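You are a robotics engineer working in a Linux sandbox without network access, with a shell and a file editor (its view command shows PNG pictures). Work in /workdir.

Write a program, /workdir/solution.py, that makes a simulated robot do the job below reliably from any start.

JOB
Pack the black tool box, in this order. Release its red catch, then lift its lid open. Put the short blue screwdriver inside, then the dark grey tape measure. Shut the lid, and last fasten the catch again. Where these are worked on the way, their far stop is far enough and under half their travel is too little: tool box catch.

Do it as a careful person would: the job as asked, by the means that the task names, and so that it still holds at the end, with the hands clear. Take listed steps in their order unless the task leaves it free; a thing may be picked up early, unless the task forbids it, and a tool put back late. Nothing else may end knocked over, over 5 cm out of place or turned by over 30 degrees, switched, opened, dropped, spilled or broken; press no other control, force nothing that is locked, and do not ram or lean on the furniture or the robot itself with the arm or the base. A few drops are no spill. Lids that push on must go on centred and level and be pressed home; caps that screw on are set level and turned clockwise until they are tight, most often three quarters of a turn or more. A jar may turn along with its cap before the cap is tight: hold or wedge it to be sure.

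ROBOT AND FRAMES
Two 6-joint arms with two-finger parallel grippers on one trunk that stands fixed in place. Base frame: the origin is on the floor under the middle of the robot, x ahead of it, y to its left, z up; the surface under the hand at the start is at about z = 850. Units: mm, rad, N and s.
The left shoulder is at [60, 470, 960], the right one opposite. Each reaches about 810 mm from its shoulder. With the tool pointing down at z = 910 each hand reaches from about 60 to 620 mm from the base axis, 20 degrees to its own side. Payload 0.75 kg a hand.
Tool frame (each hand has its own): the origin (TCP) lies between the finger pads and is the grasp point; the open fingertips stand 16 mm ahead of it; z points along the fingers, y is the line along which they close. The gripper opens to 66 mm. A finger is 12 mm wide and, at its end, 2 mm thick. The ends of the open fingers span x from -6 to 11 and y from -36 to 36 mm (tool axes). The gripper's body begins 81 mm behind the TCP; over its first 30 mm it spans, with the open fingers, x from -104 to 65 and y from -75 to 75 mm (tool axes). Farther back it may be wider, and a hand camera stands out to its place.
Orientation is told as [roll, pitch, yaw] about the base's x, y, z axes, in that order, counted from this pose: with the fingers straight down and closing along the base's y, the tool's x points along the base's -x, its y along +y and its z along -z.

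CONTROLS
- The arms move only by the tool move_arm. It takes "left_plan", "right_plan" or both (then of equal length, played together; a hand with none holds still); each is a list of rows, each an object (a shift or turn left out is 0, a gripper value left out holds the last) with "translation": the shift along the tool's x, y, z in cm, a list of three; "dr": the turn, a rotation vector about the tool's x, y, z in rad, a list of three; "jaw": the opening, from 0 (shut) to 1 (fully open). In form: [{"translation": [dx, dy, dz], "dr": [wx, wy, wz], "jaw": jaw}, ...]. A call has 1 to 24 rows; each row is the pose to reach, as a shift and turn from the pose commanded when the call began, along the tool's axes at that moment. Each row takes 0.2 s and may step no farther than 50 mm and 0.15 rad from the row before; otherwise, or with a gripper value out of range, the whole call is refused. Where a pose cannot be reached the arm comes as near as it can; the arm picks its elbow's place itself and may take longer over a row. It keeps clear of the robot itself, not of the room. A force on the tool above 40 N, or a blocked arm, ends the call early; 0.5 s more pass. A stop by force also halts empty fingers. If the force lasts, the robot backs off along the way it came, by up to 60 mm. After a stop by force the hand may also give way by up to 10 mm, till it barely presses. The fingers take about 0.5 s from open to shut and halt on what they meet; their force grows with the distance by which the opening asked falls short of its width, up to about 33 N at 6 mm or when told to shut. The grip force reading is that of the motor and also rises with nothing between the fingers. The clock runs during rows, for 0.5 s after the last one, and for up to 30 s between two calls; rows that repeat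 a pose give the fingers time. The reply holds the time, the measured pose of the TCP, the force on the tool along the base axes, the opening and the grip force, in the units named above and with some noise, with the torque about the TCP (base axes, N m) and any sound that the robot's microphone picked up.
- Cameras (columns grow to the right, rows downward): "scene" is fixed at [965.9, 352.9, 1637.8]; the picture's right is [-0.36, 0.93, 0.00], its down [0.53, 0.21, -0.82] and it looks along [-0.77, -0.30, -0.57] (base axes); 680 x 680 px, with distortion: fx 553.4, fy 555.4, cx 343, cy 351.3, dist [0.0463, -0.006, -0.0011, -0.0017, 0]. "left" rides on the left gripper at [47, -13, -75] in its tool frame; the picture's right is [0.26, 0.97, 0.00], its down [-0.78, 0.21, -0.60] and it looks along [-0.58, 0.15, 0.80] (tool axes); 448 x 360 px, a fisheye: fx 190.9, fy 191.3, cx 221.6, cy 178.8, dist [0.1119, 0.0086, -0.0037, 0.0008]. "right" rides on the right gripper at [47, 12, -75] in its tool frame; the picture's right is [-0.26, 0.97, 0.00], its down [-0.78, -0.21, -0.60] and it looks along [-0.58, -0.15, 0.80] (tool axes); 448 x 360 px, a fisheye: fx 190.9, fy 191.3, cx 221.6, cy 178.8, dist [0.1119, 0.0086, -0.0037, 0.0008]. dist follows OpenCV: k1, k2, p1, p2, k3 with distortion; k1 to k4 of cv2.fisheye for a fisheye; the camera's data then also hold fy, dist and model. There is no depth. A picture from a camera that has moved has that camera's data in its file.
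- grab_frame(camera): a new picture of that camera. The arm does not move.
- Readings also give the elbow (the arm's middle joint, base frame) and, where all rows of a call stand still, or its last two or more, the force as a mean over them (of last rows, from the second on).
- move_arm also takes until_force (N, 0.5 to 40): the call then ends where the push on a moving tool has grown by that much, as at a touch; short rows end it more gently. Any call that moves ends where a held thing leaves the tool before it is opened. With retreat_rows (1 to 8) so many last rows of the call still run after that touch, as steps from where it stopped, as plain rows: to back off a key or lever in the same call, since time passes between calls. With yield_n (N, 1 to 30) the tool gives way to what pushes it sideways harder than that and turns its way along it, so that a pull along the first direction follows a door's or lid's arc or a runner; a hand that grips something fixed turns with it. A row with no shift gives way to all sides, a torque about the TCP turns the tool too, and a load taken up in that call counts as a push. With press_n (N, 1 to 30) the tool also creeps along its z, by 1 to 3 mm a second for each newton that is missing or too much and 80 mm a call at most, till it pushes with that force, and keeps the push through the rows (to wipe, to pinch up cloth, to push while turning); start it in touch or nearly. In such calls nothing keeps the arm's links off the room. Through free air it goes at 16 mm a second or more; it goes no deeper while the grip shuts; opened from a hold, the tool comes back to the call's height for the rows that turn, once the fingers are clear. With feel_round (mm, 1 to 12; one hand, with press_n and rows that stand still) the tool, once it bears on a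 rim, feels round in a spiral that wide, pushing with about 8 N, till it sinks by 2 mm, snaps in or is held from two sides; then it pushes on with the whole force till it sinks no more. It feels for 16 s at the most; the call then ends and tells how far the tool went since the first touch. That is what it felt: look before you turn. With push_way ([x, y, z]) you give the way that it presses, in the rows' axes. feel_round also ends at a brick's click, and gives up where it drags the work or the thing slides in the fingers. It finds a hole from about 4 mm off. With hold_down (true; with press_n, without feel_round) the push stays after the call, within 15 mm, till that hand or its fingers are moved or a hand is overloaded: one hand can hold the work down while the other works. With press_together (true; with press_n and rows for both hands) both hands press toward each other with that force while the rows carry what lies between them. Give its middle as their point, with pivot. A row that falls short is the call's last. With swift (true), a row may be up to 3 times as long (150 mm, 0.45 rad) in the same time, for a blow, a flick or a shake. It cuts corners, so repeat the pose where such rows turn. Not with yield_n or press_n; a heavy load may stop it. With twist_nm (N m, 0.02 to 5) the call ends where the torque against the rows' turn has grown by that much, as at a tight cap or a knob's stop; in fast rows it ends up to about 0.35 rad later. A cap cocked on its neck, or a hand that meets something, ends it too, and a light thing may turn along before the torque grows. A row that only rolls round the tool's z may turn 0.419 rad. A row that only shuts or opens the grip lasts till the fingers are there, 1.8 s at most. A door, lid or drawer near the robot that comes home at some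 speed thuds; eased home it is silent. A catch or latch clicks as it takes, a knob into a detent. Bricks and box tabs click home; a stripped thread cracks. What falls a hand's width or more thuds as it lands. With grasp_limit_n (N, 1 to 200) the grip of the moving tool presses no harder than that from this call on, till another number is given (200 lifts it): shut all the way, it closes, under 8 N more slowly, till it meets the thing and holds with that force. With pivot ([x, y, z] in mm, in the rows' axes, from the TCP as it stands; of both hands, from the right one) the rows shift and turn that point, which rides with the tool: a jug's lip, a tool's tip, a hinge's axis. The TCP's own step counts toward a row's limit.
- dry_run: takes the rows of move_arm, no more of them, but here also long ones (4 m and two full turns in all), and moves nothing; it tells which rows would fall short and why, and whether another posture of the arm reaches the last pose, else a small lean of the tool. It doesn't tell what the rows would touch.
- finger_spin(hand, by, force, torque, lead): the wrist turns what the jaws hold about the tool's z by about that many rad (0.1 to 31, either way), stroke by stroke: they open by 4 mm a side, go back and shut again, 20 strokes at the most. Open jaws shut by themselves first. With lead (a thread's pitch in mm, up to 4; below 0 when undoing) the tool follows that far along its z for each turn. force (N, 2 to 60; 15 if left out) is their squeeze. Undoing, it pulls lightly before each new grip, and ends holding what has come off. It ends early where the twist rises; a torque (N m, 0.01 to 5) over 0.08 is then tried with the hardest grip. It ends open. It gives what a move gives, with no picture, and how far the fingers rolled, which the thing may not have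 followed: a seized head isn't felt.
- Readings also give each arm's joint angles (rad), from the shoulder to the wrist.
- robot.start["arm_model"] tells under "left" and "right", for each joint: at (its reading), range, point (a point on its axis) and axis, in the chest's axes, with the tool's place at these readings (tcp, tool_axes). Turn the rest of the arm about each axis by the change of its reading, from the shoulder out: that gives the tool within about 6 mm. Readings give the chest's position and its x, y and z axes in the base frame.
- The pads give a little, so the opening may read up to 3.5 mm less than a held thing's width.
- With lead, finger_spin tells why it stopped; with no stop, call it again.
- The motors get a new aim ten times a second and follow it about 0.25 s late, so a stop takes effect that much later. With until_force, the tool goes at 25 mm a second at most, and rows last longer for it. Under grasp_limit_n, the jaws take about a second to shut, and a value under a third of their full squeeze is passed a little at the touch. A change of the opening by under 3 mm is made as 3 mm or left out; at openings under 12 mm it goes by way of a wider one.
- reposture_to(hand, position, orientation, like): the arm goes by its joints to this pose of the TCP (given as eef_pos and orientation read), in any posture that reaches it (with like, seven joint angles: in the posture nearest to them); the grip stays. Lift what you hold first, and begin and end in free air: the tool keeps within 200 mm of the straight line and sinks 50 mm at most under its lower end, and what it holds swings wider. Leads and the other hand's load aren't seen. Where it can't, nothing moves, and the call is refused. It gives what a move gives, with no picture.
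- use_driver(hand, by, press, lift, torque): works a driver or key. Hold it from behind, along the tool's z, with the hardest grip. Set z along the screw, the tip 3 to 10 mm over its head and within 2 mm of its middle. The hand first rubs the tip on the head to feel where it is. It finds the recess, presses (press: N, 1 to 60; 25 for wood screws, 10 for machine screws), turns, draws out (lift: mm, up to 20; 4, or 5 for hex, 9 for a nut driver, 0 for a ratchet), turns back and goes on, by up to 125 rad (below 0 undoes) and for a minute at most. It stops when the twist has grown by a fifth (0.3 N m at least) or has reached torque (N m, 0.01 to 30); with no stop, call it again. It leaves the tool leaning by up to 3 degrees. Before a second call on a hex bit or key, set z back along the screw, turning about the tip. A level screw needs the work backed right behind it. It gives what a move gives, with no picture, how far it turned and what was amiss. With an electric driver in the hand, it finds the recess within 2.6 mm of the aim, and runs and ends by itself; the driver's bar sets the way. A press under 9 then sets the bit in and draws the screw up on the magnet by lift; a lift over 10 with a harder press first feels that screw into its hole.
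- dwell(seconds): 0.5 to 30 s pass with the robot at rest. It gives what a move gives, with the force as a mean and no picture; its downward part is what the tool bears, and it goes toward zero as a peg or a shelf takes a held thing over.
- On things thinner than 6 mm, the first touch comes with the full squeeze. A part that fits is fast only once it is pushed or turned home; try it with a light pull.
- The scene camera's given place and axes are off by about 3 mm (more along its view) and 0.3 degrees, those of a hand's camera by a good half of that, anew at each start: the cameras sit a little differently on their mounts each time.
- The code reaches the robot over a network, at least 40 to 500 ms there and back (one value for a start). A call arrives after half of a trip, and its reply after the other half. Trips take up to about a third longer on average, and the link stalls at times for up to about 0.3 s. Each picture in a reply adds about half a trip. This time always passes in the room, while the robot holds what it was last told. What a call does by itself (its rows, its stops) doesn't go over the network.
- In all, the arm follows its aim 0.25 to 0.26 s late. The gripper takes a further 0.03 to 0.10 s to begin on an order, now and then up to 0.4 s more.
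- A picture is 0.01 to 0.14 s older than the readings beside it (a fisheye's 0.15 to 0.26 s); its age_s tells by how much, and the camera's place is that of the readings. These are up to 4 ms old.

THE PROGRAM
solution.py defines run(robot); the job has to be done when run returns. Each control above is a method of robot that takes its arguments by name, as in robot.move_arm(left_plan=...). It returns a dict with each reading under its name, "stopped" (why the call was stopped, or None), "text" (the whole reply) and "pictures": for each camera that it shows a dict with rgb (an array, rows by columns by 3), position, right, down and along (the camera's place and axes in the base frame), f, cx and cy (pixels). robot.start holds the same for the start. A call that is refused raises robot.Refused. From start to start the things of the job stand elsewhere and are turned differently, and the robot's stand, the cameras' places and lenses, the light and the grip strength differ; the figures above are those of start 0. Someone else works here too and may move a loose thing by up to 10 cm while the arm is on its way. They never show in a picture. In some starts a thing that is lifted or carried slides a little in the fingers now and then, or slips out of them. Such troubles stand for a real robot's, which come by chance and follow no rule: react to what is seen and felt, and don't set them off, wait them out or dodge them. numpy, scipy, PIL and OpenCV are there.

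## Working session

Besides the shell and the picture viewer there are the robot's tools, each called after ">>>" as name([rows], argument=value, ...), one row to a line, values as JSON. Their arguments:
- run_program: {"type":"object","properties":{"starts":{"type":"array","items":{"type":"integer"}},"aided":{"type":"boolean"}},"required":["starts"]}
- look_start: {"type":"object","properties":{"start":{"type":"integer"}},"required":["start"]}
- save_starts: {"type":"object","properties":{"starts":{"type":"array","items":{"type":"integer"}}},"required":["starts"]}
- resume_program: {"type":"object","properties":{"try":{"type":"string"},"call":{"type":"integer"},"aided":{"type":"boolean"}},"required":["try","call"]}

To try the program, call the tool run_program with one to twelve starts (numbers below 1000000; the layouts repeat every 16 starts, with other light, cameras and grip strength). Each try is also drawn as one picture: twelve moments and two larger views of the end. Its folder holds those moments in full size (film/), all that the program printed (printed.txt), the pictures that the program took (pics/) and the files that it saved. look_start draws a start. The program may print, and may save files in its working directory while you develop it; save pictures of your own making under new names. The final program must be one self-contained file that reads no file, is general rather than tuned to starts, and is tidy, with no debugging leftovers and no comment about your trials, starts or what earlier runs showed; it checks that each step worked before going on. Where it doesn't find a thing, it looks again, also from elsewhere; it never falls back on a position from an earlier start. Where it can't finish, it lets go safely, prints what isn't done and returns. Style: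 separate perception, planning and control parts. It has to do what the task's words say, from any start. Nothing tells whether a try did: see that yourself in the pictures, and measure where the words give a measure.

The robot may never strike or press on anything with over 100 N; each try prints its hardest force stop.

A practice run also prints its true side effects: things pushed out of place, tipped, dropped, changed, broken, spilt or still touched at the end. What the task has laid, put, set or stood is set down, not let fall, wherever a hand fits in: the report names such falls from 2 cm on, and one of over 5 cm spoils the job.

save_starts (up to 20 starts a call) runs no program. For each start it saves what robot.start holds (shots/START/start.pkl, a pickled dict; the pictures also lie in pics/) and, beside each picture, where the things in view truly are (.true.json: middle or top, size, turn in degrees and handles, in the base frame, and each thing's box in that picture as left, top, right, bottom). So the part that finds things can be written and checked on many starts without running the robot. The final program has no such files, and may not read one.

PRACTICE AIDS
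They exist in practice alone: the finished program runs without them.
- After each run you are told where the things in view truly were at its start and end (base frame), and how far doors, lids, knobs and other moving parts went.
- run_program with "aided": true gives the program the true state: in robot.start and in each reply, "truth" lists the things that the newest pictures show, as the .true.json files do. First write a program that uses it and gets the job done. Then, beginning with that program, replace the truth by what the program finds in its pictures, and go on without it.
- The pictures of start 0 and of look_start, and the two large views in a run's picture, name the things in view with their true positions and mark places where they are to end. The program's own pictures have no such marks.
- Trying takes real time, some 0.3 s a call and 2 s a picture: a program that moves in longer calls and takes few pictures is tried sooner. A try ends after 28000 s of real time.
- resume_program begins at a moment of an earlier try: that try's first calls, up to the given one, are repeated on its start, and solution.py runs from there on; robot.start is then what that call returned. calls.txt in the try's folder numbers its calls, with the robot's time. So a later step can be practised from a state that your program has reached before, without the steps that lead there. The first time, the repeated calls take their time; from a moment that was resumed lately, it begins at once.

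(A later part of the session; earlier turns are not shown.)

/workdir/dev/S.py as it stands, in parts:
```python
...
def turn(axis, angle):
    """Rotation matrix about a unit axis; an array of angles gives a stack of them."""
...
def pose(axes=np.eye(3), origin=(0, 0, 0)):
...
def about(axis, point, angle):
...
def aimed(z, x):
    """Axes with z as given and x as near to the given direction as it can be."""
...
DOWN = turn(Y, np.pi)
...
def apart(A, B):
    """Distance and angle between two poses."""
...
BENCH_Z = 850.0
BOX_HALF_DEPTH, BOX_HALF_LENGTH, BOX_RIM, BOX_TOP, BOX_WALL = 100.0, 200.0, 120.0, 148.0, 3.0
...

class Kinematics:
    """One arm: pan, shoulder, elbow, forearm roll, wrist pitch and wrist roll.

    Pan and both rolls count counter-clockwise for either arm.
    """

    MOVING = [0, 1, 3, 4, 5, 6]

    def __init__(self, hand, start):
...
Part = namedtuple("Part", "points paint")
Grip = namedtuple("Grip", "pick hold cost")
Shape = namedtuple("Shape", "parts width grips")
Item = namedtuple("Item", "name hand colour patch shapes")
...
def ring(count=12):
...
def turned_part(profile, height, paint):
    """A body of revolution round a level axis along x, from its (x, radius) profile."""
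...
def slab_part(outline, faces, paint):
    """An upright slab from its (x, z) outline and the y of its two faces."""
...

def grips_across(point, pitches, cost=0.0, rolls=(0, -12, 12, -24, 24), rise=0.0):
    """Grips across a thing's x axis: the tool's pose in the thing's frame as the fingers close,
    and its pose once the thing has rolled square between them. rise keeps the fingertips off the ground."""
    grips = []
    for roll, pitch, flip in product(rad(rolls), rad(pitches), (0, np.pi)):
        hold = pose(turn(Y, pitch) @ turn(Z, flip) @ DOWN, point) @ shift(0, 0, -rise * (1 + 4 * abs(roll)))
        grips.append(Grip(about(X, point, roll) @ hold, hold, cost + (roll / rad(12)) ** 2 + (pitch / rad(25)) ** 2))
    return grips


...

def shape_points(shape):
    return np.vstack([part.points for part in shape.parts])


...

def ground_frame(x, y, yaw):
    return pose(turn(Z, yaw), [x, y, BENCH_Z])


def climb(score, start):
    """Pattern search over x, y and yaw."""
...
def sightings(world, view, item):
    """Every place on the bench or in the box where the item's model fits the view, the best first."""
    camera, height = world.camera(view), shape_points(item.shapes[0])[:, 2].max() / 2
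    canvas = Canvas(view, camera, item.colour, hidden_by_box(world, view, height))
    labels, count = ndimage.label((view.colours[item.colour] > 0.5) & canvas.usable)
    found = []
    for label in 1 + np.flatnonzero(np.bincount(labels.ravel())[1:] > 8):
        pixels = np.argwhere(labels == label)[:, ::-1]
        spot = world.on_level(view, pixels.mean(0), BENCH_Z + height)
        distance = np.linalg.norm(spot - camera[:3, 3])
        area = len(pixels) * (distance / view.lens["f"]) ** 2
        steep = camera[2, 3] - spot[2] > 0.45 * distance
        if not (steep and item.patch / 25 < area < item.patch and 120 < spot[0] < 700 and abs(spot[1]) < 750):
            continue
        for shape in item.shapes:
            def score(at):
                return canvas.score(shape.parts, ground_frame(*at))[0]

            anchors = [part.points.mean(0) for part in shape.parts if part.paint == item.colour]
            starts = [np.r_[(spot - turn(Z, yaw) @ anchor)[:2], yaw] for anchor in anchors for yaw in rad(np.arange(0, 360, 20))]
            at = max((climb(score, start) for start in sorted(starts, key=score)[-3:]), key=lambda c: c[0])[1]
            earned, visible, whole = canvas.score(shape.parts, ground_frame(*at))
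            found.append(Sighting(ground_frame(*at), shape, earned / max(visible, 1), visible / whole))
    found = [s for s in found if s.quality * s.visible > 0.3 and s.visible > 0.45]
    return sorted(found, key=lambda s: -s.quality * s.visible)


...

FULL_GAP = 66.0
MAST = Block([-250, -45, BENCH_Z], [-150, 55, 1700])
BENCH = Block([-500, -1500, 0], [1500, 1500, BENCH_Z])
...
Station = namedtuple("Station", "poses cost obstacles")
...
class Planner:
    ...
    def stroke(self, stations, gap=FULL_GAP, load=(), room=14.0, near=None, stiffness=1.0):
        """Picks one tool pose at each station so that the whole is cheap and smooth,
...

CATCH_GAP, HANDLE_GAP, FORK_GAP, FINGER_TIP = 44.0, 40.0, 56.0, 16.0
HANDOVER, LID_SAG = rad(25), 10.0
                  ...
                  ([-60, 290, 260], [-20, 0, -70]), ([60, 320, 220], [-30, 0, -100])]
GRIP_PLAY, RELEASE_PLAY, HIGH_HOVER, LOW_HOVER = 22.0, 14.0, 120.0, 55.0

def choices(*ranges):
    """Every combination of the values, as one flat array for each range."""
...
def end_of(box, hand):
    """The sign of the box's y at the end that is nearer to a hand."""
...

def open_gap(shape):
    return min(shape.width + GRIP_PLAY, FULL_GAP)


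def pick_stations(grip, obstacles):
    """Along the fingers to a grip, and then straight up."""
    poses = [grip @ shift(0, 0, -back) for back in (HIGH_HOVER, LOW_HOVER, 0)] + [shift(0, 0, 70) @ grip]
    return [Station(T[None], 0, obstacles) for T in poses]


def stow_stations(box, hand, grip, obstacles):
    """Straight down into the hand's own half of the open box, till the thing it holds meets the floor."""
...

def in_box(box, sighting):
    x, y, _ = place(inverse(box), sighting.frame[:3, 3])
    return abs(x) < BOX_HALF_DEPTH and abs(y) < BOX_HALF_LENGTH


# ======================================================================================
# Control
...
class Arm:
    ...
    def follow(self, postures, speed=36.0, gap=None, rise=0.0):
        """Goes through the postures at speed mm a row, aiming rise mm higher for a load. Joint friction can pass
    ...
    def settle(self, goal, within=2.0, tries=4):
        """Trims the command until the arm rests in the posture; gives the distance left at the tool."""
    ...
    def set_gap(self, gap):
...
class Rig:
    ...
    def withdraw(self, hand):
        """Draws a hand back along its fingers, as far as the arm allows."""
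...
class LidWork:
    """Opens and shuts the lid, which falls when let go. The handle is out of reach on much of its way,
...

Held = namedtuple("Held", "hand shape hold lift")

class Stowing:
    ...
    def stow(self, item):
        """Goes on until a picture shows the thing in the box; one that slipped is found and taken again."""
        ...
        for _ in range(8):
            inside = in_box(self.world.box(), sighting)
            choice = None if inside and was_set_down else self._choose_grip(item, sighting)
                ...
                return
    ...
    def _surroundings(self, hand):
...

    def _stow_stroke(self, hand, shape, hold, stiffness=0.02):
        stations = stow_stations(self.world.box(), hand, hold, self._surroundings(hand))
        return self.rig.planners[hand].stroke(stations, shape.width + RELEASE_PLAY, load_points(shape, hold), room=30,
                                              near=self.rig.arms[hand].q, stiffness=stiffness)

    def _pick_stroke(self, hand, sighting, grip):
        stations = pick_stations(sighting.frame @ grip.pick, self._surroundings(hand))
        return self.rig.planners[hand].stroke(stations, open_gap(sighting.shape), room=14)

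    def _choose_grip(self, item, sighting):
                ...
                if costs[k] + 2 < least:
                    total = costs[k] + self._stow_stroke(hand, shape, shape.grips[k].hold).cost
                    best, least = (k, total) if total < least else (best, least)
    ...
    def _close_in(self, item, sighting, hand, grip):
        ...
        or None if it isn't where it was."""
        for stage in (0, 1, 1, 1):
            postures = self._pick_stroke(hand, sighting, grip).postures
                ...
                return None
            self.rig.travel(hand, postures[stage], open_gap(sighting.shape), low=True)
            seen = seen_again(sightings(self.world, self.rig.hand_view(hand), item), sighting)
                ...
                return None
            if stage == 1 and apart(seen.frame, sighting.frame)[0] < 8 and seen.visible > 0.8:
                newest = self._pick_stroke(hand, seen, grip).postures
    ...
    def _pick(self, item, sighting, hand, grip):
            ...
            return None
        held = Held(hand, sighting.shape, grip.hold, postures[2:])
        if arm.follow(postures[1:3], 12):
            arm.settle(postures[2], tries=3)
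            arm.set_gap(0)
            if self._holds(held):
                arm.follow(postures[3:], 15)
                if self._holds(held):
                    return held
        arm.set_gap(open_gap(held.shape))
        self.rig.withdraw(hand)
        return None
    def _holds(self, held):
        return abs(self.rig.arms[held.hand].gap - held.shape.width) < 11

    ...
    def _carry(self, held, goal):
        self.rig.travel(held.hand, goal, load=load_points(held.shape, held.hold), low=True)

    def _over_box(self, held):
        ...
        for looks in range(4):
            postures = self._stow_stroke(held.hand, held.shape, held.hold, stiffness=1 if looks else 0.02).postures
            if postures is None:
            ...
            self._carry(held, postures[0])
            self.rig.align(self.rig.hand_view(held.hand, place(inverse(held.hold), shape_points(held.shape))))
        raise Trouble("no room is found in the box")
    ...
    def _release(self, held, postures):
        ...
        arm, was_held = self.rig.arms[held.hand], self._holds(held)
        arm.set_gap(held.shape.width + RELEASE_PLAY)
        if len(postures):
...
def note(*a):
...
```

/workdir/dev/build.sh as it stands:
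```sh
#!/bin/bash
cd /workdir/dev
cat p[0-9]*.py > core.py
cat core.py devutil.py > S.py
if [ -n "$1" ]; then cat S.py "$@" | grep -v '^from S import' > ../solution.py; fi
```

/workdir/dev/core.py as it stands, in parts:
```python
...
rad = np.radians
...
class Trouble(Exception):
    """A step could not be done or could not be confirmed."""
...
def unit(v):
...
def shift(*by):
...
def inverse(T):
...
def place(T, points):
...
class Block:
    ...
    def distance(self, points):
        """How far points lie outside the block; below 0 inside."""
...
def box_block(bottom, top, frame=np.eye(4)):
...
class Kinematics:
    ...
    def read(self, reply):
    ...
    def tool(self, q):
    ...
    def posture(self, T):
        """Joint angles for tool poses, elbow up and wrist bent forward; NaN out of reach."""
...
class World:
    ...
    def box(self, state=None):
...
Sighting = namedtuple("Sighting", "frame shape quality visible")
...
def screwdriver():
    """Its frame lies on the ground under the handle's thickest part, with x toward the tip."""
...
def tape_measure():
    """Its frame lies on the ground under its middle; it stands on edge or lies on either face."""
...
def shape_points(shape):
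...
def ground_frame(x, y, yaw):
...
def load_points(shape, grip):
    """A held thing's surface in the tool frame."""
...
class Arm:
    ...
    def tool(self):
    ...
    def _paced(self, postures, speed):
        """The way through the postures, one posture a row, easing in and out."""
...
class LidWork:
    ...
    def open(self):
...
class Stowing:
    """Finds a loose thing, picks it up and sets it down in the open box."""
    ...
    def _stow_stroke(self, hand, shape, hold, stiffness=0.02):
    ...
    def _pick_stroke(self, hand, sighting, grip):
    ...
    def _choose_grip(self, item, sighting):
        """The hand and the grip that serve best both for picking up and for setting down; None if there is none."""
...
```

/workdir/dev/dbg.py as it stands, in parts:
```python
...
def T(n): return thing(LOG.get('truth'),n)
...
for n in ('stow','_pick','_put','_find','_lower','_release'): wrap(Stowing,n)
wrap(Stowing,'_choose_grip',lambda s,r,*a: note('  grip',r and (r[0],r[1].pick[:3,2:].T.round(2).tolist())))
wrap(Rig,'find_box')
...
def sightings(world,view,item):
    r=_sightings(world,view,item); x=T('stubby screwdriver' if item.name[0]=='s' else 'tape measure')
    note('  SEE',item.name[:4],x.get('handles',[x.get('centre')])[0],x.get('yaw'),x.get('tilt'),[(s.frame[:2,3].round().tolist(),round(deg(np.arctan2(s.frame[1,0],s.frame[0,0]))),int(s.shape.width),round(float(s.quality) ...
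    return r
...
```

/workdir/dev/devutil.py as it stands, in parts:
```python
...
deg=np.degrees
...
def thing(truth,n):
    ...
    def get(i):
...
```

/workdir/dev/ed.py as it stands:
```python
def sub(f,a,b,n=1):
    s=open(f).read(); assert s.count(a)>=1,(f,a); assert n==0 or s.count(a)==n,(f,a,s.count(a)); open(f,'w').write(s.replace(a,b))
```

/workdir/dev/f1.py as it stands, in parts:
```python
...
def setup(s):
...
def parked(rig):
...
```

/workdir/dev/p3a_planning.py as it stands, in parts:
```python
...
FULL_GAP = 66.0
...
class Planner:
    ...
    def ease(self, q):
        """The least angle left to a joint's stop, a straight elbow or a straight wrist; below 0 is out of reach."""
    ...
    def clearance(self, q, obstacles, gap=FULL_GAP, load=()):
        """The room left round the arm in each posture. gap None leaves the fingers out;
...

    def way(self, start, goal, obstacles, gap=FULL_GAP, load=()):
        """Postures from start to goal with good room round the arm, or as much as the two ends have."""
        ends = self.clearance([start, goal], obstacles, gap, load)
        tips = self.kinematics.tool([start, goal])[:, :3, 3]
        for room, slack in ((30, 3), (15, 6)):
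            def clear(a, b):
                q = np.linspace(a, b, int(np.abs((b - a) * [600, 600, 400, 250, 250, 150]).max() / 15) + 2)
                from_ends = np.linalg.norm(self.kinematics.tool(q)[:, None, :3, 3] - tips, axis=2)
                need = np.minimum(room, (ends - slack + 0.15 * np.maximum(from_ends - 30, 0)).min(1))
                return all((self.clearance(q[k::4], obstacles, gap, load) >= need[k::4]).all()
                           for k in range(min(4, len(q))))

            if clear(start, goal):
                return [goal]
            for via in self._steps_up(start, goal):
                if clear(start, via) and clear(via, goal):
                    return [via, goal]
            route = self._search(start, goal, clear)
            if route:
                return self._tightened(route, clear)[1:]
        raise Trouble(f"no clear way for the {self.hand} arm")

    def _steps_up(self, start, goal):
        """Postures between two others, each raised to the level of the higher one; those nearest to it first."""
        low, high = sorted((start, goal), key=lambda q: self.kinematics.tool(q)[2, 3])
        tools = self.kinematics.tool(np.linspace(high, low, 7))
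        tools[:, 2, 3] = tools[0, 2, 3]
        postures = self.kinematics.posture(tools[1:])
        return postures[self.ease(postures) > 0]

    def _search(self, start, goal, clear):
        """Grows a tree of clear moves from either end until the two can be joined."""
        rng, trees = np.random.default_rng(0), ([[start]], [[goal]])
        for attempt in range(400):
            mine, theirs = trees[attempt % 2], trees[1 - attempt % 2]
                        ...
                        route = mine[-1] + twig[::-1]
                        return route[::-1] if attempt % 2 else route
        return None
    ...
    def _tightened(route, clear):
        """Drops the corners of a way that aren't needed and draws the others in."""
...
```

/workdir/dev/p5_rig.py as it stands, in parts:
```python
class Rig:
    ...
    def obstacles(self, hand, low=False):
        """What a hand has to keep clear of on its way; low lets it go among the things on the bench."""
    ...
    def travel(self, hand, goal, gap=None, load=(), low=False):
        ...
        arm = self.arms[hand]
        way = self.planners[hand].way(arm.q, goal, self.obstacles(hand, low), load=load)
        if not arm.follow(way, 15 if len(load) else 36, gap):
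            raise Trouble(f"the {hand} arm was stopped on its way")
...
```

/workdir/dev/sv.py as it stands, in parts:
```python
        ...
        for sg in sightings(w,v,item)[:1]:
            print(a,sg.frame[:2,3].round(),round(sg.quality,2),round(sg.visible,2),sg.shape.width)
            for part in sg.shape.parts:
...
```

```bash
cd /workdir/dev && python - <<'E'
from ed import sub
sub('p3a_planning.py','''        """Postures between two others, each raised to the level of the higher one; those nearest to it first."""
        low, high = sorted((start, goal), key=lambda q: self.kinematics.tool(q)[2, 3])
        tools = self.kinematics.tool(np.linspace(high, low, 7))
        tools[:, 2, 3] = tools[0, 2, 3]
        postures = self.kinematics.posture(tools[1:])
        return postures[self.ease(postures) > 0]
''','''        """Postures between two others, raised to the level of the higher one or a little above; the least raised first."""
        low, high = sorted((start, goal), key=lambda q: self.kinematics.tool(q)[2, 3])
        tools = self.kinematics.tool(np.linspace(high, low, 6))
        tools[:, 2, 3] = tools[0, 2, 3]
        postures = self.kinematics.posture(np.concatenate([shift(0, 0, up) @ tools[1:] for up in (0, 20, 45)]))
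        return postures[self.ease(postures) > 0]
''')
sub('p5_rig.py','''        way = self.planners[hand].way(arm.q, goal, self.obstacles(hand, low), load=load)
''','''        way = self.planners[hand].way(arm.q, goal, self.obstacles(hand, low), max(arm.gap, gap or 0), load)
''')
E
./build.sh; cat > f3.py <<'E'
from f1 import *
rng=np.random.default_rng(1); H=[]
for s in range(int(sys.argv[1]),16,2):
    rig,t=setup(s); parked(rig); S=Stowing(rig)
    for item,n in ((screwdriver(),'stubby screwdriver'),(tape_measure(),'tape measure')):
        x=thing(t,n); c=np.array(x.get('handles',[x['centre']])[0])
        for k in range(4):
            d=np.zeros(2) if k==0 else unit(rng.normal(size=2))*rng.uniform(50,100)
            yaw=rad(x['yaw'])+(rng.uniform(-1,1) if k else 0)
            F=ground_frame(*(c[:2]+d),yaw); sh=item.shapes[0]
            gapb=box_block(0,120,rig.world.box()).distance(place(F,shape_points(sh))).min()
            if gapb<15 or F[0,3]<230: continue
            parked(rig); sg=Sighting(F,sh,1,1); ch=S._choose_grip(item,sg)
            if ch is None: print(s,n,'nogrip',round(gapb)); continue
            h,g=ch; K=rig.arms[h].kinematics; q0=S._pick_stroke(h,sg,g).postures[-1]
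            r=dict(rig.link.reply); a=np.zeros(7); a[K.MOVING]=q0*K.signs; r[h+'_joint angles']=a; rig.link.reply=r
            q1=S._stow_stroke(h,sh,g.hold).postures[0]; t0=time.time()
            way=rig.planners[h].way(q0,q1,rig.obstacles(h,True),33,load_points(sh,g.hold))
            Q=np.vstack([np.linspace(a,b,10) for a,b in zip([q0]+way,way)]); T=K.tool(Q)@inverse(g.hold)
            H.append(T[:,2,3].max()-850)
            print(s,n[:4],k,'vias',len(way)-1,'top',round(H[-1]),'len',round(np.linalg.norm(np.diff(T[:,:3,3],axis=0),axis=1).sum()),'tilt',round(deg(np.arccos(T[:,2,2].min()))),'rows',len(rig.arms[h]._paced(np.vstack([q0,*way]),15)),round(time.time()-t0,1),flush=True) if H[-1]>175 or k==0 else 0
print(np.percentile(H,[50,90,100]))
E
(python f3.py 0 > ../tmp/o0 2>&1 & python f3.py 1 > ../tmp/o1 2>&1; wait); cat ../tmp/o0 ../tmp/o1
```

```text
0 stub 0 vias 1 top 162 len 303 tilt 0 rows 22 0.1
0 tape 0 vias 1 top 205 len 292 tilt 0 rows 21 0.1
0 tape 1 vias 1 top 270 len 456 tilt 31 rows 31 0.5
2 stub 0 vias 1 top 161 len 368 tilt 0 rows 26 0.0
2 tape 0 vias 1 top 163 len 273 tilt 0 rows 27 0.1
4 stub 0 vias 1 top 180 len 312 tilt 0 rows 22 0.2
4 stub 1 vias 2 top 364 len 671 tilt 46 rows 47 0.4
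4 stub 2 vias 2 top 472 len 808 tilt 61 rows 58 0.5
4 stub 3 vias 2 top 365 len 777 tilt 44 rows 53 0.4
4 tape 0 vias 1 top 161 len 262 tilt 0 rows 28 0.1
6 stub 0 vias 1 top 161 len 298 tilt 0 rows 25 0.1
6 tape 0 vias 2 top 521 len 1015 tilt 64 rows 68 0.2
8 stub 0 vias 1 top 162 len 274 tilt 0 rows 20 0.1
8 tape 0 vias 2 top 197 len 240 tilt 14 rows 21 0.5
8 tape 1 vias 2 top 188 len 250 tilt 15 rows 20 0.3
10 stub 0 vias 2 top 430 len 706 tilt 60 rows 50 0.3
10 tape 0 vias 1 top 160 len 294 tilt 0 rows 21 0.0
12 stub 0 vias 1 top 165 len 297 tilt 0 rows 21 0.1
12 tape 0 vias 1 top 306 len 452 tilt 33 rows 31 0.4
14 stub 0 vias 1 top 163 len 241 tilt 0 rows 18 0.0
14 tape 0 vias 1 top 160 len 286 tilt 0 rows 27 0.0
14 tape 1 vias 2 top 196 len 320 tilt 16 rows 27 0.1
[161.90801202 302.69621272 521.47658898]
1 stub 0 vias 1 top 165 len 237 tilt 0 rows 17 0.1
1 tape 0 vias 1 top 163 len 250 tilt 0 rows 18 0.0
3 stub 0 vias 1 top 161 len 316 tilt 0 rows 25 0.1
3 stub 2 vias 1 top 280 len 529 tilt 32 rows 40 0.4
3 tape 0 vias 1 top 160 len 306 tilt 0 rows 36 0.0
5 stub 0 vias 1 top 163 len 227 tilt 0 rows 18 0.1
5 stub 2 vias 2 top 178 len 262 tilt 5 rows 19 0.6
5 tape 0 vias 1 top 161 len 349 tilt 0 rows 26 0.0
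7 stub 0 vias 1 top 165 len 274 tilt 0 rows 20 0.1
7 stub 1 vias 1 top 180 len 243 tilt 11 rows 40 0.1
7 stub 3 vias 2 top 459 len 1075 tilt 52 rows 74 0.2
7 tape 0 vias 1 top 160 len 247 tilt 0 rows 18 0.0
9 stub 0 vias 1 top 237 len 376 tilt 33 rows 30 0.2
9 tape 0 vias 1 top 160 len 242 tilt 0 rows 18 0.0
9 tape 1 vias 1 top 180 len 321 tilt 0 rows 23 0.1
9 tape 2 vias 2 top 523 len 995 tilt 59 rows 74 0.3
11 stub 0 vias 1 top 163 len 264 tilt 1 rows 23 0.1
11 stub 1 vias 2 top 221 len 352 tilt 3 rows 27 0.3
11 tape 0 vias 2 top 202 len 254 tilt 13 rows 21 0.5
13 stub 0 vias 1 top 163 len 260 tilt 0 rows 19 0.1
13 stub 3 vias 1 top 203 len 289 tilt 8 rows 32 0.2
13 tape 0 vias 1 top 166 len 256 tilt 0 rows 19 0.1
15 stub 0 vias 2 top 363 len 607 tilt 42 rows 42 0.5
15 stub 2 vias 2 top 255 len 472 tilt 25 rows 34 0.6
15 tape 0 vias 1 top 162 len 239 tilt 0 rows 17 0.0
[161.50401618 224.21163112 522.97283018]
```

```bash
cd /workdir/dev && python - <<'E'
s=open('p3a_planning.py').read()
a=s.index('    def way(self'); b=s.index('    def _steps_up')
s=s[:a]+'''    def way(self, start, goal, obstacles, gap=FULL_GAP, load=()):
        """Postures from start to goal with good room round the arm, or as much as the two ends have.
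        With a load, a low and plain way counts for more than a wide berth."""
        ends = self.clearance([start, goal], obstacles, gap, load)
        tips = self.kinematics.tool([start, goal])[:, :3, 3]
        plain, search = self._plain, self._search
        for find, room, slack in ([(plain, 30, 3), (plain, 22, 3), (plain, 15, 4), (search, 15, 6)] if len(load) else
                                  [(plain, 30, 3), (search, 30, 3), (plain, 15, 6), (search, 15, 6)]):
            def clear(a, b):
                q = np.linspace(a, b, int(np.abs((b - a) * [600, 600, 400, 250, 250, 150]).max() / 15) + 2)
                from_ends = np.linalg.norm(self.kinematics.tool(q)[:, None, :3, 3] - tips, axis=2)
                need = np.minimum(room, (ends - slack + 0.15 * np.maximum(from_ends - 30, 0)).min(1))
                return all((self.clearance(q[k::4], obstacles, gap, load) >= need[k::4]).all()
                           for k in range(min(4, len(q))))

            route = find(start, goal, clear)
            if route:
                return route[1:]
        raise Trouble(f"no clear way for the {self.hand} arm")

    def _plain(self, start, goal, clear):
        """The straight way, or one with a single corner that is no higher than it has to be."""
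        if clear(start, goal):
            return [start, goal]
        low, high = sorted((start, goal), key=lambda q: self.kinematics.tool(q)[2, 3])
        tools = self.kinematics.tool(np.linspace(high, low, 6))
        tools[:, 2, 3] = tools[0, 2, 3]
        corners = self.kinematics.posture(np.concatenate([shift(0, 0, up) @ tools[1:] for up in (0, 20)]))
        for via in corners[self.ease(corners) > 0]:
            if clear(start, via) and clear(via, goal):
                return [start, via, goal]
        return None

'''+s[s.index('    def _search'):]
s=s.replace('''                        return route[::-1] if attempt % 2 else route''','''                        return self._tightened(route[::-1] if attempt % 2 else route, clear)''')
open('p3a_planning.py','w').write(s)
E
./build.sh; sed -i 's/if H\[-1\]>175 or k==0/if H[-1]>185/' f3.py; (python f3.py 0 > ../tmp/o0 2>&1 & python f3.py 1 > ../tmp/o1 2>&1; wait); cat ../tmp/o0 ../tmp/o1
```

```text
0 tape 1 vias 1 top 189 len 318 tilt 16 rows 22 0.5
4 stub 1 vias 2 top 216 len 384 tilt 20 rows 27 0.7
4 stub 2 vias 2 top 331 len 762 tilt 25 rows 52 0.4
4 stub 3 vias 3 top 243 len 396 tilt 21 rows 28 0.6
10 stub 0 vias 2 top 192 len 264 tilt 14 rows 20 0.4
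[161.39278975 179.03336969 330.93214157]
7 stub 3 vias 2 top 351 len 675 tilt 43 rows 50 0.5
[161.24721432 165.36046797 351.08714226]
```

```bash
cd /workdir/dev && python - <<'E'
from ed import sub
sub('p3a_planning.py','''        corners = self.kinematics.posture(np.concatenate([shift(0, 0, up) @ tools[1:] for up in (0, 20)]))
''','''        shifts = [shift(x, 0, up) for x in (0, -50, 50, -100) for up in (0, 20)]
        corners = self.kinematics.posture(np.concatenate([aside @ tools[1:] for aside in shifts]))
''')
E
./build.sh; (python f3.py 0 > ../tmp/o0 2>&1 & python f3.py 1 > ../tmp/o1 2>&1; wait); cat ../tmp/o0 ../tmp/o1
```

```text
10 stub 0 vias 2 top 192 len 264 tilt 14 rows 20 0.5
[161.14665811 165.1042097  192.15408597]
[161.31512519 165.0878312  181.13632476]
```

```bash
cd /workdir/dev && python - <<'E'
from ed import sub
s=open('p2c_things.py').read()
a=s.index('def grips_across'); b=s.index('def shape_points')
s=s[:a]+'''def grips_across(point, width, pitches, rolls, cost=0.0, depth=np.inf):
    """Grips across a thing's x axis at a point, with the fingertips kept off the ground. Each has the tool's pose
    in the thing's frame as the fingers close, and its pose once the thing has rolled square between them."""
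    grips = []
    for roll, pitch, flip in product(rad(rolls), rad(pitches), (0, np.pi)):
        hold = pose(turn(Y, pitch) @ turn(Z, flip) @ DOWN, point)
        pick = about(X, point, roll) @ hold
        lowest = place(pick, [[x, y, FINGER_TIP] for x in (-3, 9) for y in (-open_gap(width) / 2, open_gap(width) / 2)])[:, 2].min()
        back = shift(0, 0, max(1.5 - lowest, 0) / pick[2, 2])
        strain = (roll / rad(12)) ** 2 + (pitch / rad(25)) ** 2
        grips.append(Grip(pick @ back, pick @ back, hold @ back, width, cost + min(strain, 4 + strain / 4)))
    return grips


def grips_on_rim(radius, height):
    """Grips on the round end of a disc that is wider than the jaws: the open fingers come down beside it
    and slide onto it as far as it lets them."""
    grips = []
    for bearing, pitch, flip in product(rad([0, -20, 20]), rad([16, 30]), (0, np.pi)):
        axes = turn(Y, pitch) @ turn(Z, flip) @ DOWN
        entry, hold = (pose(turn(Z, bearing)) @ pose(axes, [out, 0, height]) for out in (radius + 4, radius / 2))
        grips.append(Grip(entry, hold, hold, FULL_GAP - 2, (bearing / rad(25)) ** 2 + (pitch / rad(25)) ** 2))
    return grips


def screwdriver():
    """Its frame lies on the ground under the handle's thickest part, with x toward the tip.
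    Close to a wall only its shank can be got at."""
    axis = 16.5
    parts = [turned_part([(-20, 7), (-17, 13), (-12, 16.5)], axis, "blue"),
             turned_part([(-12, 16.7), (8, 16.7), (21, 13)], axis, "rubber"),
             turned_part([(21, 12.5), (33, 12.5)], axis, "blue"), turned_part([(60, 2.5), (73, 2)], axis, "tip")]
    pitches = (0, -20, 20, -40, 40)
    grips = (grips_across(axis * Z, 33.0, pitches, (0, -12, 12, -24, 24))
             + grips_across(axis * Z + 52 * X, 6.0, pitches, (0, -15, 15, -30, 30, -42, 42), cost=6))
    return Item("screwdriver", "left", "blue", 1200, [Shape(parts, grips)])


def tape_measure():
    """Its frame lies on the ground under its middle; it stands on its base, or lies on a face with x toward its top."""
    outline = np.vstack([ring(20) * 33.5 + [0, 33.5], [[36, 0], [-36, 0]]])
    label = ring() * 26.5 + [0, 33.5]
    case = [slab_part(outline, (-14.5, 14.5), "olive"), slab_part(label, (-16, -15), "bright"),
            slab_part(label, (15, 16), "bright")]
    button = slab_part([(12, 66), (15, 68), (29, 54), (27, 51)], (-8, 8), "bright")
    pitches = (0, -15, 15, -30, 30, -45, 45)
    grips = (grips_across(42 * Z, 32.0, pitches, (0,))
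             + grips_across(52 * Z, 32.0, pitches, (0, -12, 12, -24, 24), cost=0.5))
    laid = pose(aimed(X, Y), [-33.5, 0, 16])
    flat = [Part(place(laid, part.points), part.paint) for part in case]
    return Item("tape measure", "right", "olive", 8000, [Shape(case + [button], grips), Shape(flat, grips_on_rim(33.5, 20))])


'''+s[b:]
s=s.replace(', depth=np.inf','')
s=s.replace('''Grip = namedtuple("Grip", "pick hold cost")
Shape = namedtuple("Shape", "parts width grips")''','''Grip = namedtuple("Grip", "entry pick hold width cost")
Shape = namedtuple("Shape", "parts grips")''')
s=s.replace('''def ground_frame(x, y, yaw):
    return pose(turn(Z, yaw), [x, y, BENCH_Z])


''','')
s=s.replace('''        for shape in item.shapes:
            def score(at):
                return canvas.score(shape.parts, ground_frame(*at))[0]
''','''        ground = BENCH_Z + BOX_WALL * in_box(world.box(), spot)
        for shape in item.shapes:
            def frame(at):
                return pose(turn(Z, at[2]), [at[0], at[1], ground])

            def score(at):
                return canvas.score(shape.parts, frame(at))[0]
''').replace('ground_frame(*at)','frame(at)')
open('p2c_things.py','w').write(s)
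sub('p3a_planning.py','FULL_GAP = 66.0\n','')
sub('p3b_strokes.py','CATCH_GAP, HANDLE_GAP, FORK_GAP, FINGER_TIP = 44.0, 40.0, 56.0, 16.0','CATCH_GAP, HANDLE_GAP, FORK_GAP = 44.0, 40.0, 56.0')
sub('p3b_strokes.py','GRIP_PLAY, RELEASE_PLAY, HIGH_HOVER, LOW_HOVER = 22.0, 14.0, 120.0, 55.0','RELEASE_PLAY, HIGH_HOVER, LOW_HOVER = 14.0, 120.0, 55.0')
sub('p3b_strokes.py','''def open_gap(shape):
    return min(shape.width + GRIP_PLAY, FULL_GAP)


def pick_stations(grip, obstacles):
    """Along the fingers to a grip, and then straight up."""
    poses = [grip @ shift(0, 0, -back) for back in (HIGH_HOVER, LOW_HOVER, 0)] + [shift(0, 0, 70) @ grip]
    return [Station(T[None], 0, obstacles) for T in poses]
''','''def pick_stations(frame, grip, obstacles):
    """Along the fingers to a grip, and then straight up."""
    poses = [grip.entry @ shift(0, 0, -back) for back in (HIGH_HOVER, LOW_HOVER, 0)] + [grip.pick, shift(0, 0, 70) @ grip.pick]
    return [Station(frame @ T[None], 0, obstacles) for T in poses]
''')
sub('p3b_strokes.py','''

def in_box(box, sighting):
    x, y, _ = place(inverse(box), sighting.frame[:3, 3])
    return abs(x) < BOX_HALF_DEPTH and abs(y) < BOX_HALF_LENGTH
''','')
sub('p1_geometry.py','''class Kinematics:''','''def in_box(box, point):
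    x, y, _ = place(inverse(box), point)
    return abs(x) < BOX_HALF_DEPTH and abs(y) < BOX_HALF_LENGTH


FULL_GAP, FINGER_TIP = 66.0, 16.0


def open_gap(width, play=22.0):
    """The opening with which the fingers pass a thing."""
    return min(width + play, FULL_GAP)


class Kinematics:''')
f='p6_job.py'
sub(f,'Held = namedtuple("Held", "hand shape hold lift")','Held = namedtuple("Held", "hand shape grip lift")')
sub(f,'in_box(self.world.box(), sighting)','in_box(self.world.box(), sighting.frame[:3, 3])')
sub(f,'''    def _stow_stroke(self, hand, shape, hold, stiffness=0.02):
        stations = stow_stations(self.world.box(), hand, hold, self._surroundings(hand))
        return self.rig.planners[hand].stroke(stations, shape.width + RELEASE_PLAY, load_points(shape, hold), room=30,
                                              near=self.rig.arms[hand].q, stiffness=stiffness)
''','''    def _stow_stroke(self, hand, shape, grip, stiffness=0.02):
        stations = stow_stations(self.world.box(), hand, grip.hold, self._surroundings(hand))
        return self.rig.planners[hand].stroke(stations, open_gap(grip.width, RELEASE_PLAY), load_points(shape, grip.hold),
                                              room=30, near=self.rig.arms[hand].q, stiffness=stiffness)
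''')
sub(f,'''        stations = pick_stations(sighting.frame @ grip.pick, self._surroundings(hand))
        return self.rig.planners[hand].stroke(stations, open_gap(sighting.shape), room=14)''','''        stations = pick_stations(sighting.frame, grip, self._surroundings(hand))
        return self.rig.planners[hand].stroke(stations, open_gap(grip.width), room=14)''')
sub(f,'self._stow_stroke(hand, shape, shape.grips[k].hold)','self._stow_stroke(hand, shape, shape.grips[k])')
sub(f,'''        for stage in (0, 1, 1, 1):''','''        for stage, enough in ((0, np.inf), (1, 0.8), (1, 0.6), (1, 0.45)):''')
sub(f,'''            if stage == 1 and apart(seen.frame, sighting.frame)[0] < 8 and seen.visible > 0.8:''','''            if seen.visible > enough and apart(seen.frame, sighting.frame)[0] < 8:''')
sub(f,'open_gap(sighting.shape), low=True','open_gap(grip.width), low=True')
sub(f,'''        held = Held(hand, sighting.shape, grip.hold, postures[2:])
        if arm.follow(postures[1:3], 12):
            arm.settle(postures[2], tries=3)
            arm.set_gap(0)
            if self._holds(held):
                arm.follow(postures[3:], 15)
                if self._holds(held):
                    return held
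        arm.set_gap(open_gap(held.shape))
''','''        held = Held(hand, sighting.shape, grip, postures[3:])
        if arm.follow(postures[1:3], 12):
            arm.settle(postures[2], tries=3)
            if not np.allclose(grip.entry, grip.pick):
                arm.follow(postures[3:4], 4)
                arm.settle(postures[3], tries=2)
            arm.set_gap(0)
            if self._holds(held):
                arm.follow(postures[4:], 15)
                if self._holds(held):
                    return held
        arm.set_gap(open_gap(grip.width))
''')
sub(f,'''        return abs(self.rig.arms[held.hand].gap - held.shape.width) < 11''','''        return max(held.grip.width - 11, 1.2) < self.rig.arms[held.hand].gap < held.grip.width + 11''')
sub(f,'load_points(held.shape, held.hold)','load_points(held.shape, held.grip.hold)')
sub(f,'self._stow_stroke(held.hand, held.shape, held.hold,','self._stow_stroke(held.hand, held.shape, held.grip,')
sub(f,'inverse(held.hold)','inverse(held.grip.hold)')
sub(f,'arm.set_gap(held.shape.width + RELEASE_PLAY)','arm.set_gap(open_gap(held.grip.width, RELEASE_PLAY))')
sub('dbg.py','int(s.shape.width)','int(s.shape.grips[0].width)')
sub('dbg.py',"r[1].pick[:3,2:].T.round(2).tolist())","r[1].width,r[1].pick[:3,2:].T.round(2).tolist())")
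sub('sv.py','sg.shape.width','sg.shape.grips[0].width')
E
cat >> devutil.py <<'E'
def ground_frame(x,y,yaw): return pose(turn(Z,yaw),[x,y,BENCH_Z])
E
sed -i 's/S._stow_stroke(h,sh,g.hold)/S._stow_stroke(h,sh,g)/' f3.py
./build.sh; python - <<'E'
from S import *
for g in screwdriver().shapes[0].grips[::9]: print(g.width,g.pick[:3,2].round(2),g.pick[:3,3].round(1),round(g.cost,1))
print(shape_points(tape_measure().shapes[1]).min(0),shape_points(tape_measure().shapes[1]).max(0))
for g in tape_measure().shapes[1].grips[:4]: print(g.width,g.pick[:3,2].round(2),g.pick[:3,3].round(1),g.entry[:3,3].round(1))
E
python sv.py 012_start43:19:t 012_start43:20:t 012_start43:25:t 012_start43:16:t 012_start43:18:t 010_start47:19:t
```

```text
33.0 [ 0.  0. -1.] [-0.   0.  17.5] 0.0
33.0 [-0.64  0.   -0.77] [ 2.6 -0.  19.5] 2.6
33.0 [-0.64 -0.16 -0.75] [ 3.9  1.  21.1] 3.6
33.0 [ 0.64  0.16 -0.75] [-3.9 -1.  21.1] 3.6
33.0 [ 0.64 -0.31 -0.7 ] [-11.6   5.6  29.2] 5.6
33.0 [-0.34  0.38 -0.86] [ 5.1 -5.7 29.2] 4.6
6.0 [-0.34  0.   -0.94] [52.4  0.  17.6] 6.6
6.0 [ 0.34 -0.24 -0.91] [50.4  1.1 20.6] 8.2
6.0 [ 0.34  0.24 -0.91] [49.7 -1.6 22.6] 8.2
6.0 [-0.   -0.5  -0.87] [52.   3.4 22.4] 11.6
6.0 [ 0.    0.5  -0.87] [52.  -3.4 22.4] 11.6
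6.0 [-0.64  0.38 -0.66] [59.4 -4.4 24.1] 12.2
6.0 [-0.64 -0.51 -0.57] [57.5  4.4 21.4] 13.7
6.0 [ 0.64  0.51 -0.57] [46.5 -4.4 21.4] 13.7
[-33.5 -36.    0. ] [33.5 36.  32. ]
64.0 [-0.28  0.   -0.96] [16.8  0.  20. ] [37.5  0.  20. ]
64.0 [-0.28  0.   -0.96] [16.8  0.  20. ] [37.5  0.  20. ]
64.0 [-0.5   0.   -0.87] [16.8  0.  20. ] [37.5  0.  20. ]
64.0 [-0.5   0.   -0.87] [16.8  0.  20. ] [37.5  0.  20. ]
012_start43:19:t [ 434. -197.] 0.53 1.0 64.0
012_start43:25:t [ 434. -197.] 0.6 1.0 64.0
012_start43:16:t [ 526. -305.] 0.69 0.95 32.0
012_start43:18:t [ 528. -306.] 0.82 1.0 32.0
010_start47:19:t [346. -39.] 0.8 1.0 32.0
```

View /workdir/tmp/a.png

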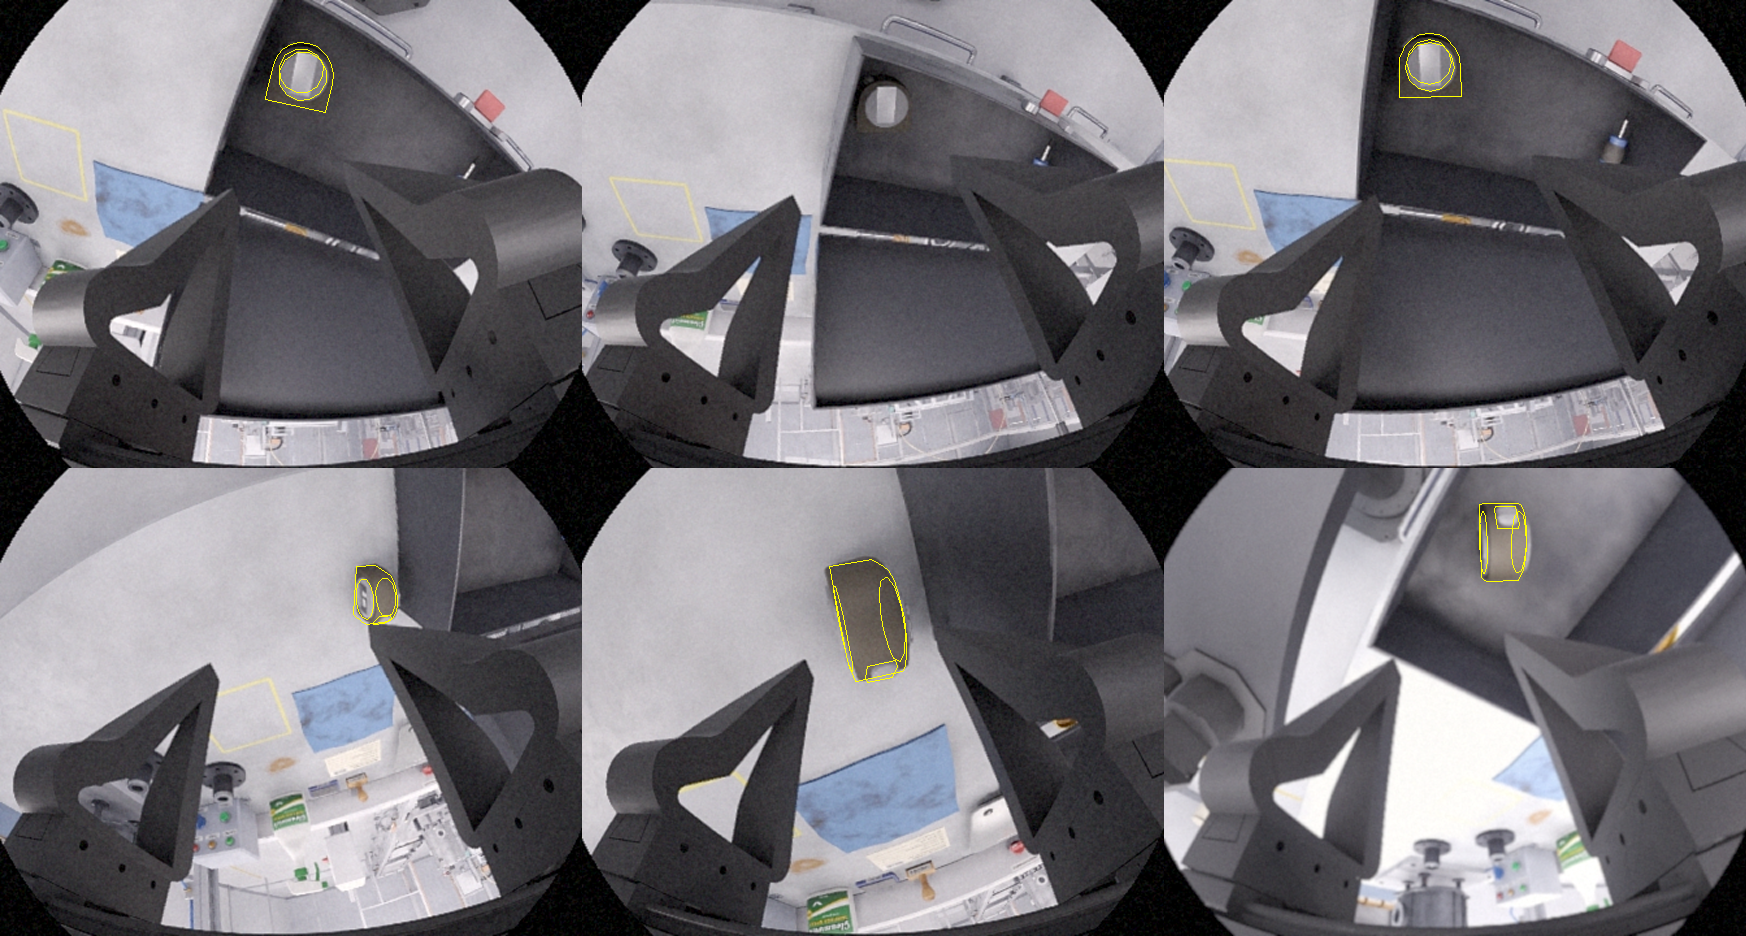

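```bash
cd /workdir/dev && cat > drop.py <<'E'
from S import *
_put=Stowing._put; DONE=set()
def put(self,held):
    key=len(held.shape.grips)>60 and held.grip.width!=32
    if key in DONE: return _put(self,held)
    DONE.add(key); arm=self.rig.arms[held.hand]; K=arm.kinematics; P=self.rig.planners[held.hand]
    note('> FORCED DROP')
    if key:
        box=self.world.box(); rng=np.random.default_rng(int(arm.tool[0,3])); yaw0=rng.uniform(-30,30)
        yaw,x=choices(rad(np.array([0,180])+yaw0),[-20,10,40])
        spots=box@pose(turn(Z,yaw),np.stack([x,0*x+end_of(box,held.hand)*172,0*x+150],1))@held.grip.hold
        st=P.stroke([Station(spots,0*x,self._surroundings(held.hand))],47,near=arm.q,stiffness=.02)
        self._carry(held,st.postures[0])
    else:
        F=arm.tool@inverse(held.grip.hold); away=np.sign(F[1,1])*-1
        c=[K.posture(about(F[:3,0],F[:3,3]+33*Z,rad(a))@shift(0,-25,-20)@arm.tool) for a in (40,-40)]
        c=np.array(c); cost=P.strain(c,self._surroundings(held.hand))
        arm.follow([c[np.argmin(cost)]],12)
    arm.set_gap(66); self.rig.withdraw(held.hand)
    return False
Stowing._put=put
def stop(self): raise SystemError('enough')
LidWork.shut=stop
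E
./build.sh dbg.py drop.py
```

```text
(no output)
```

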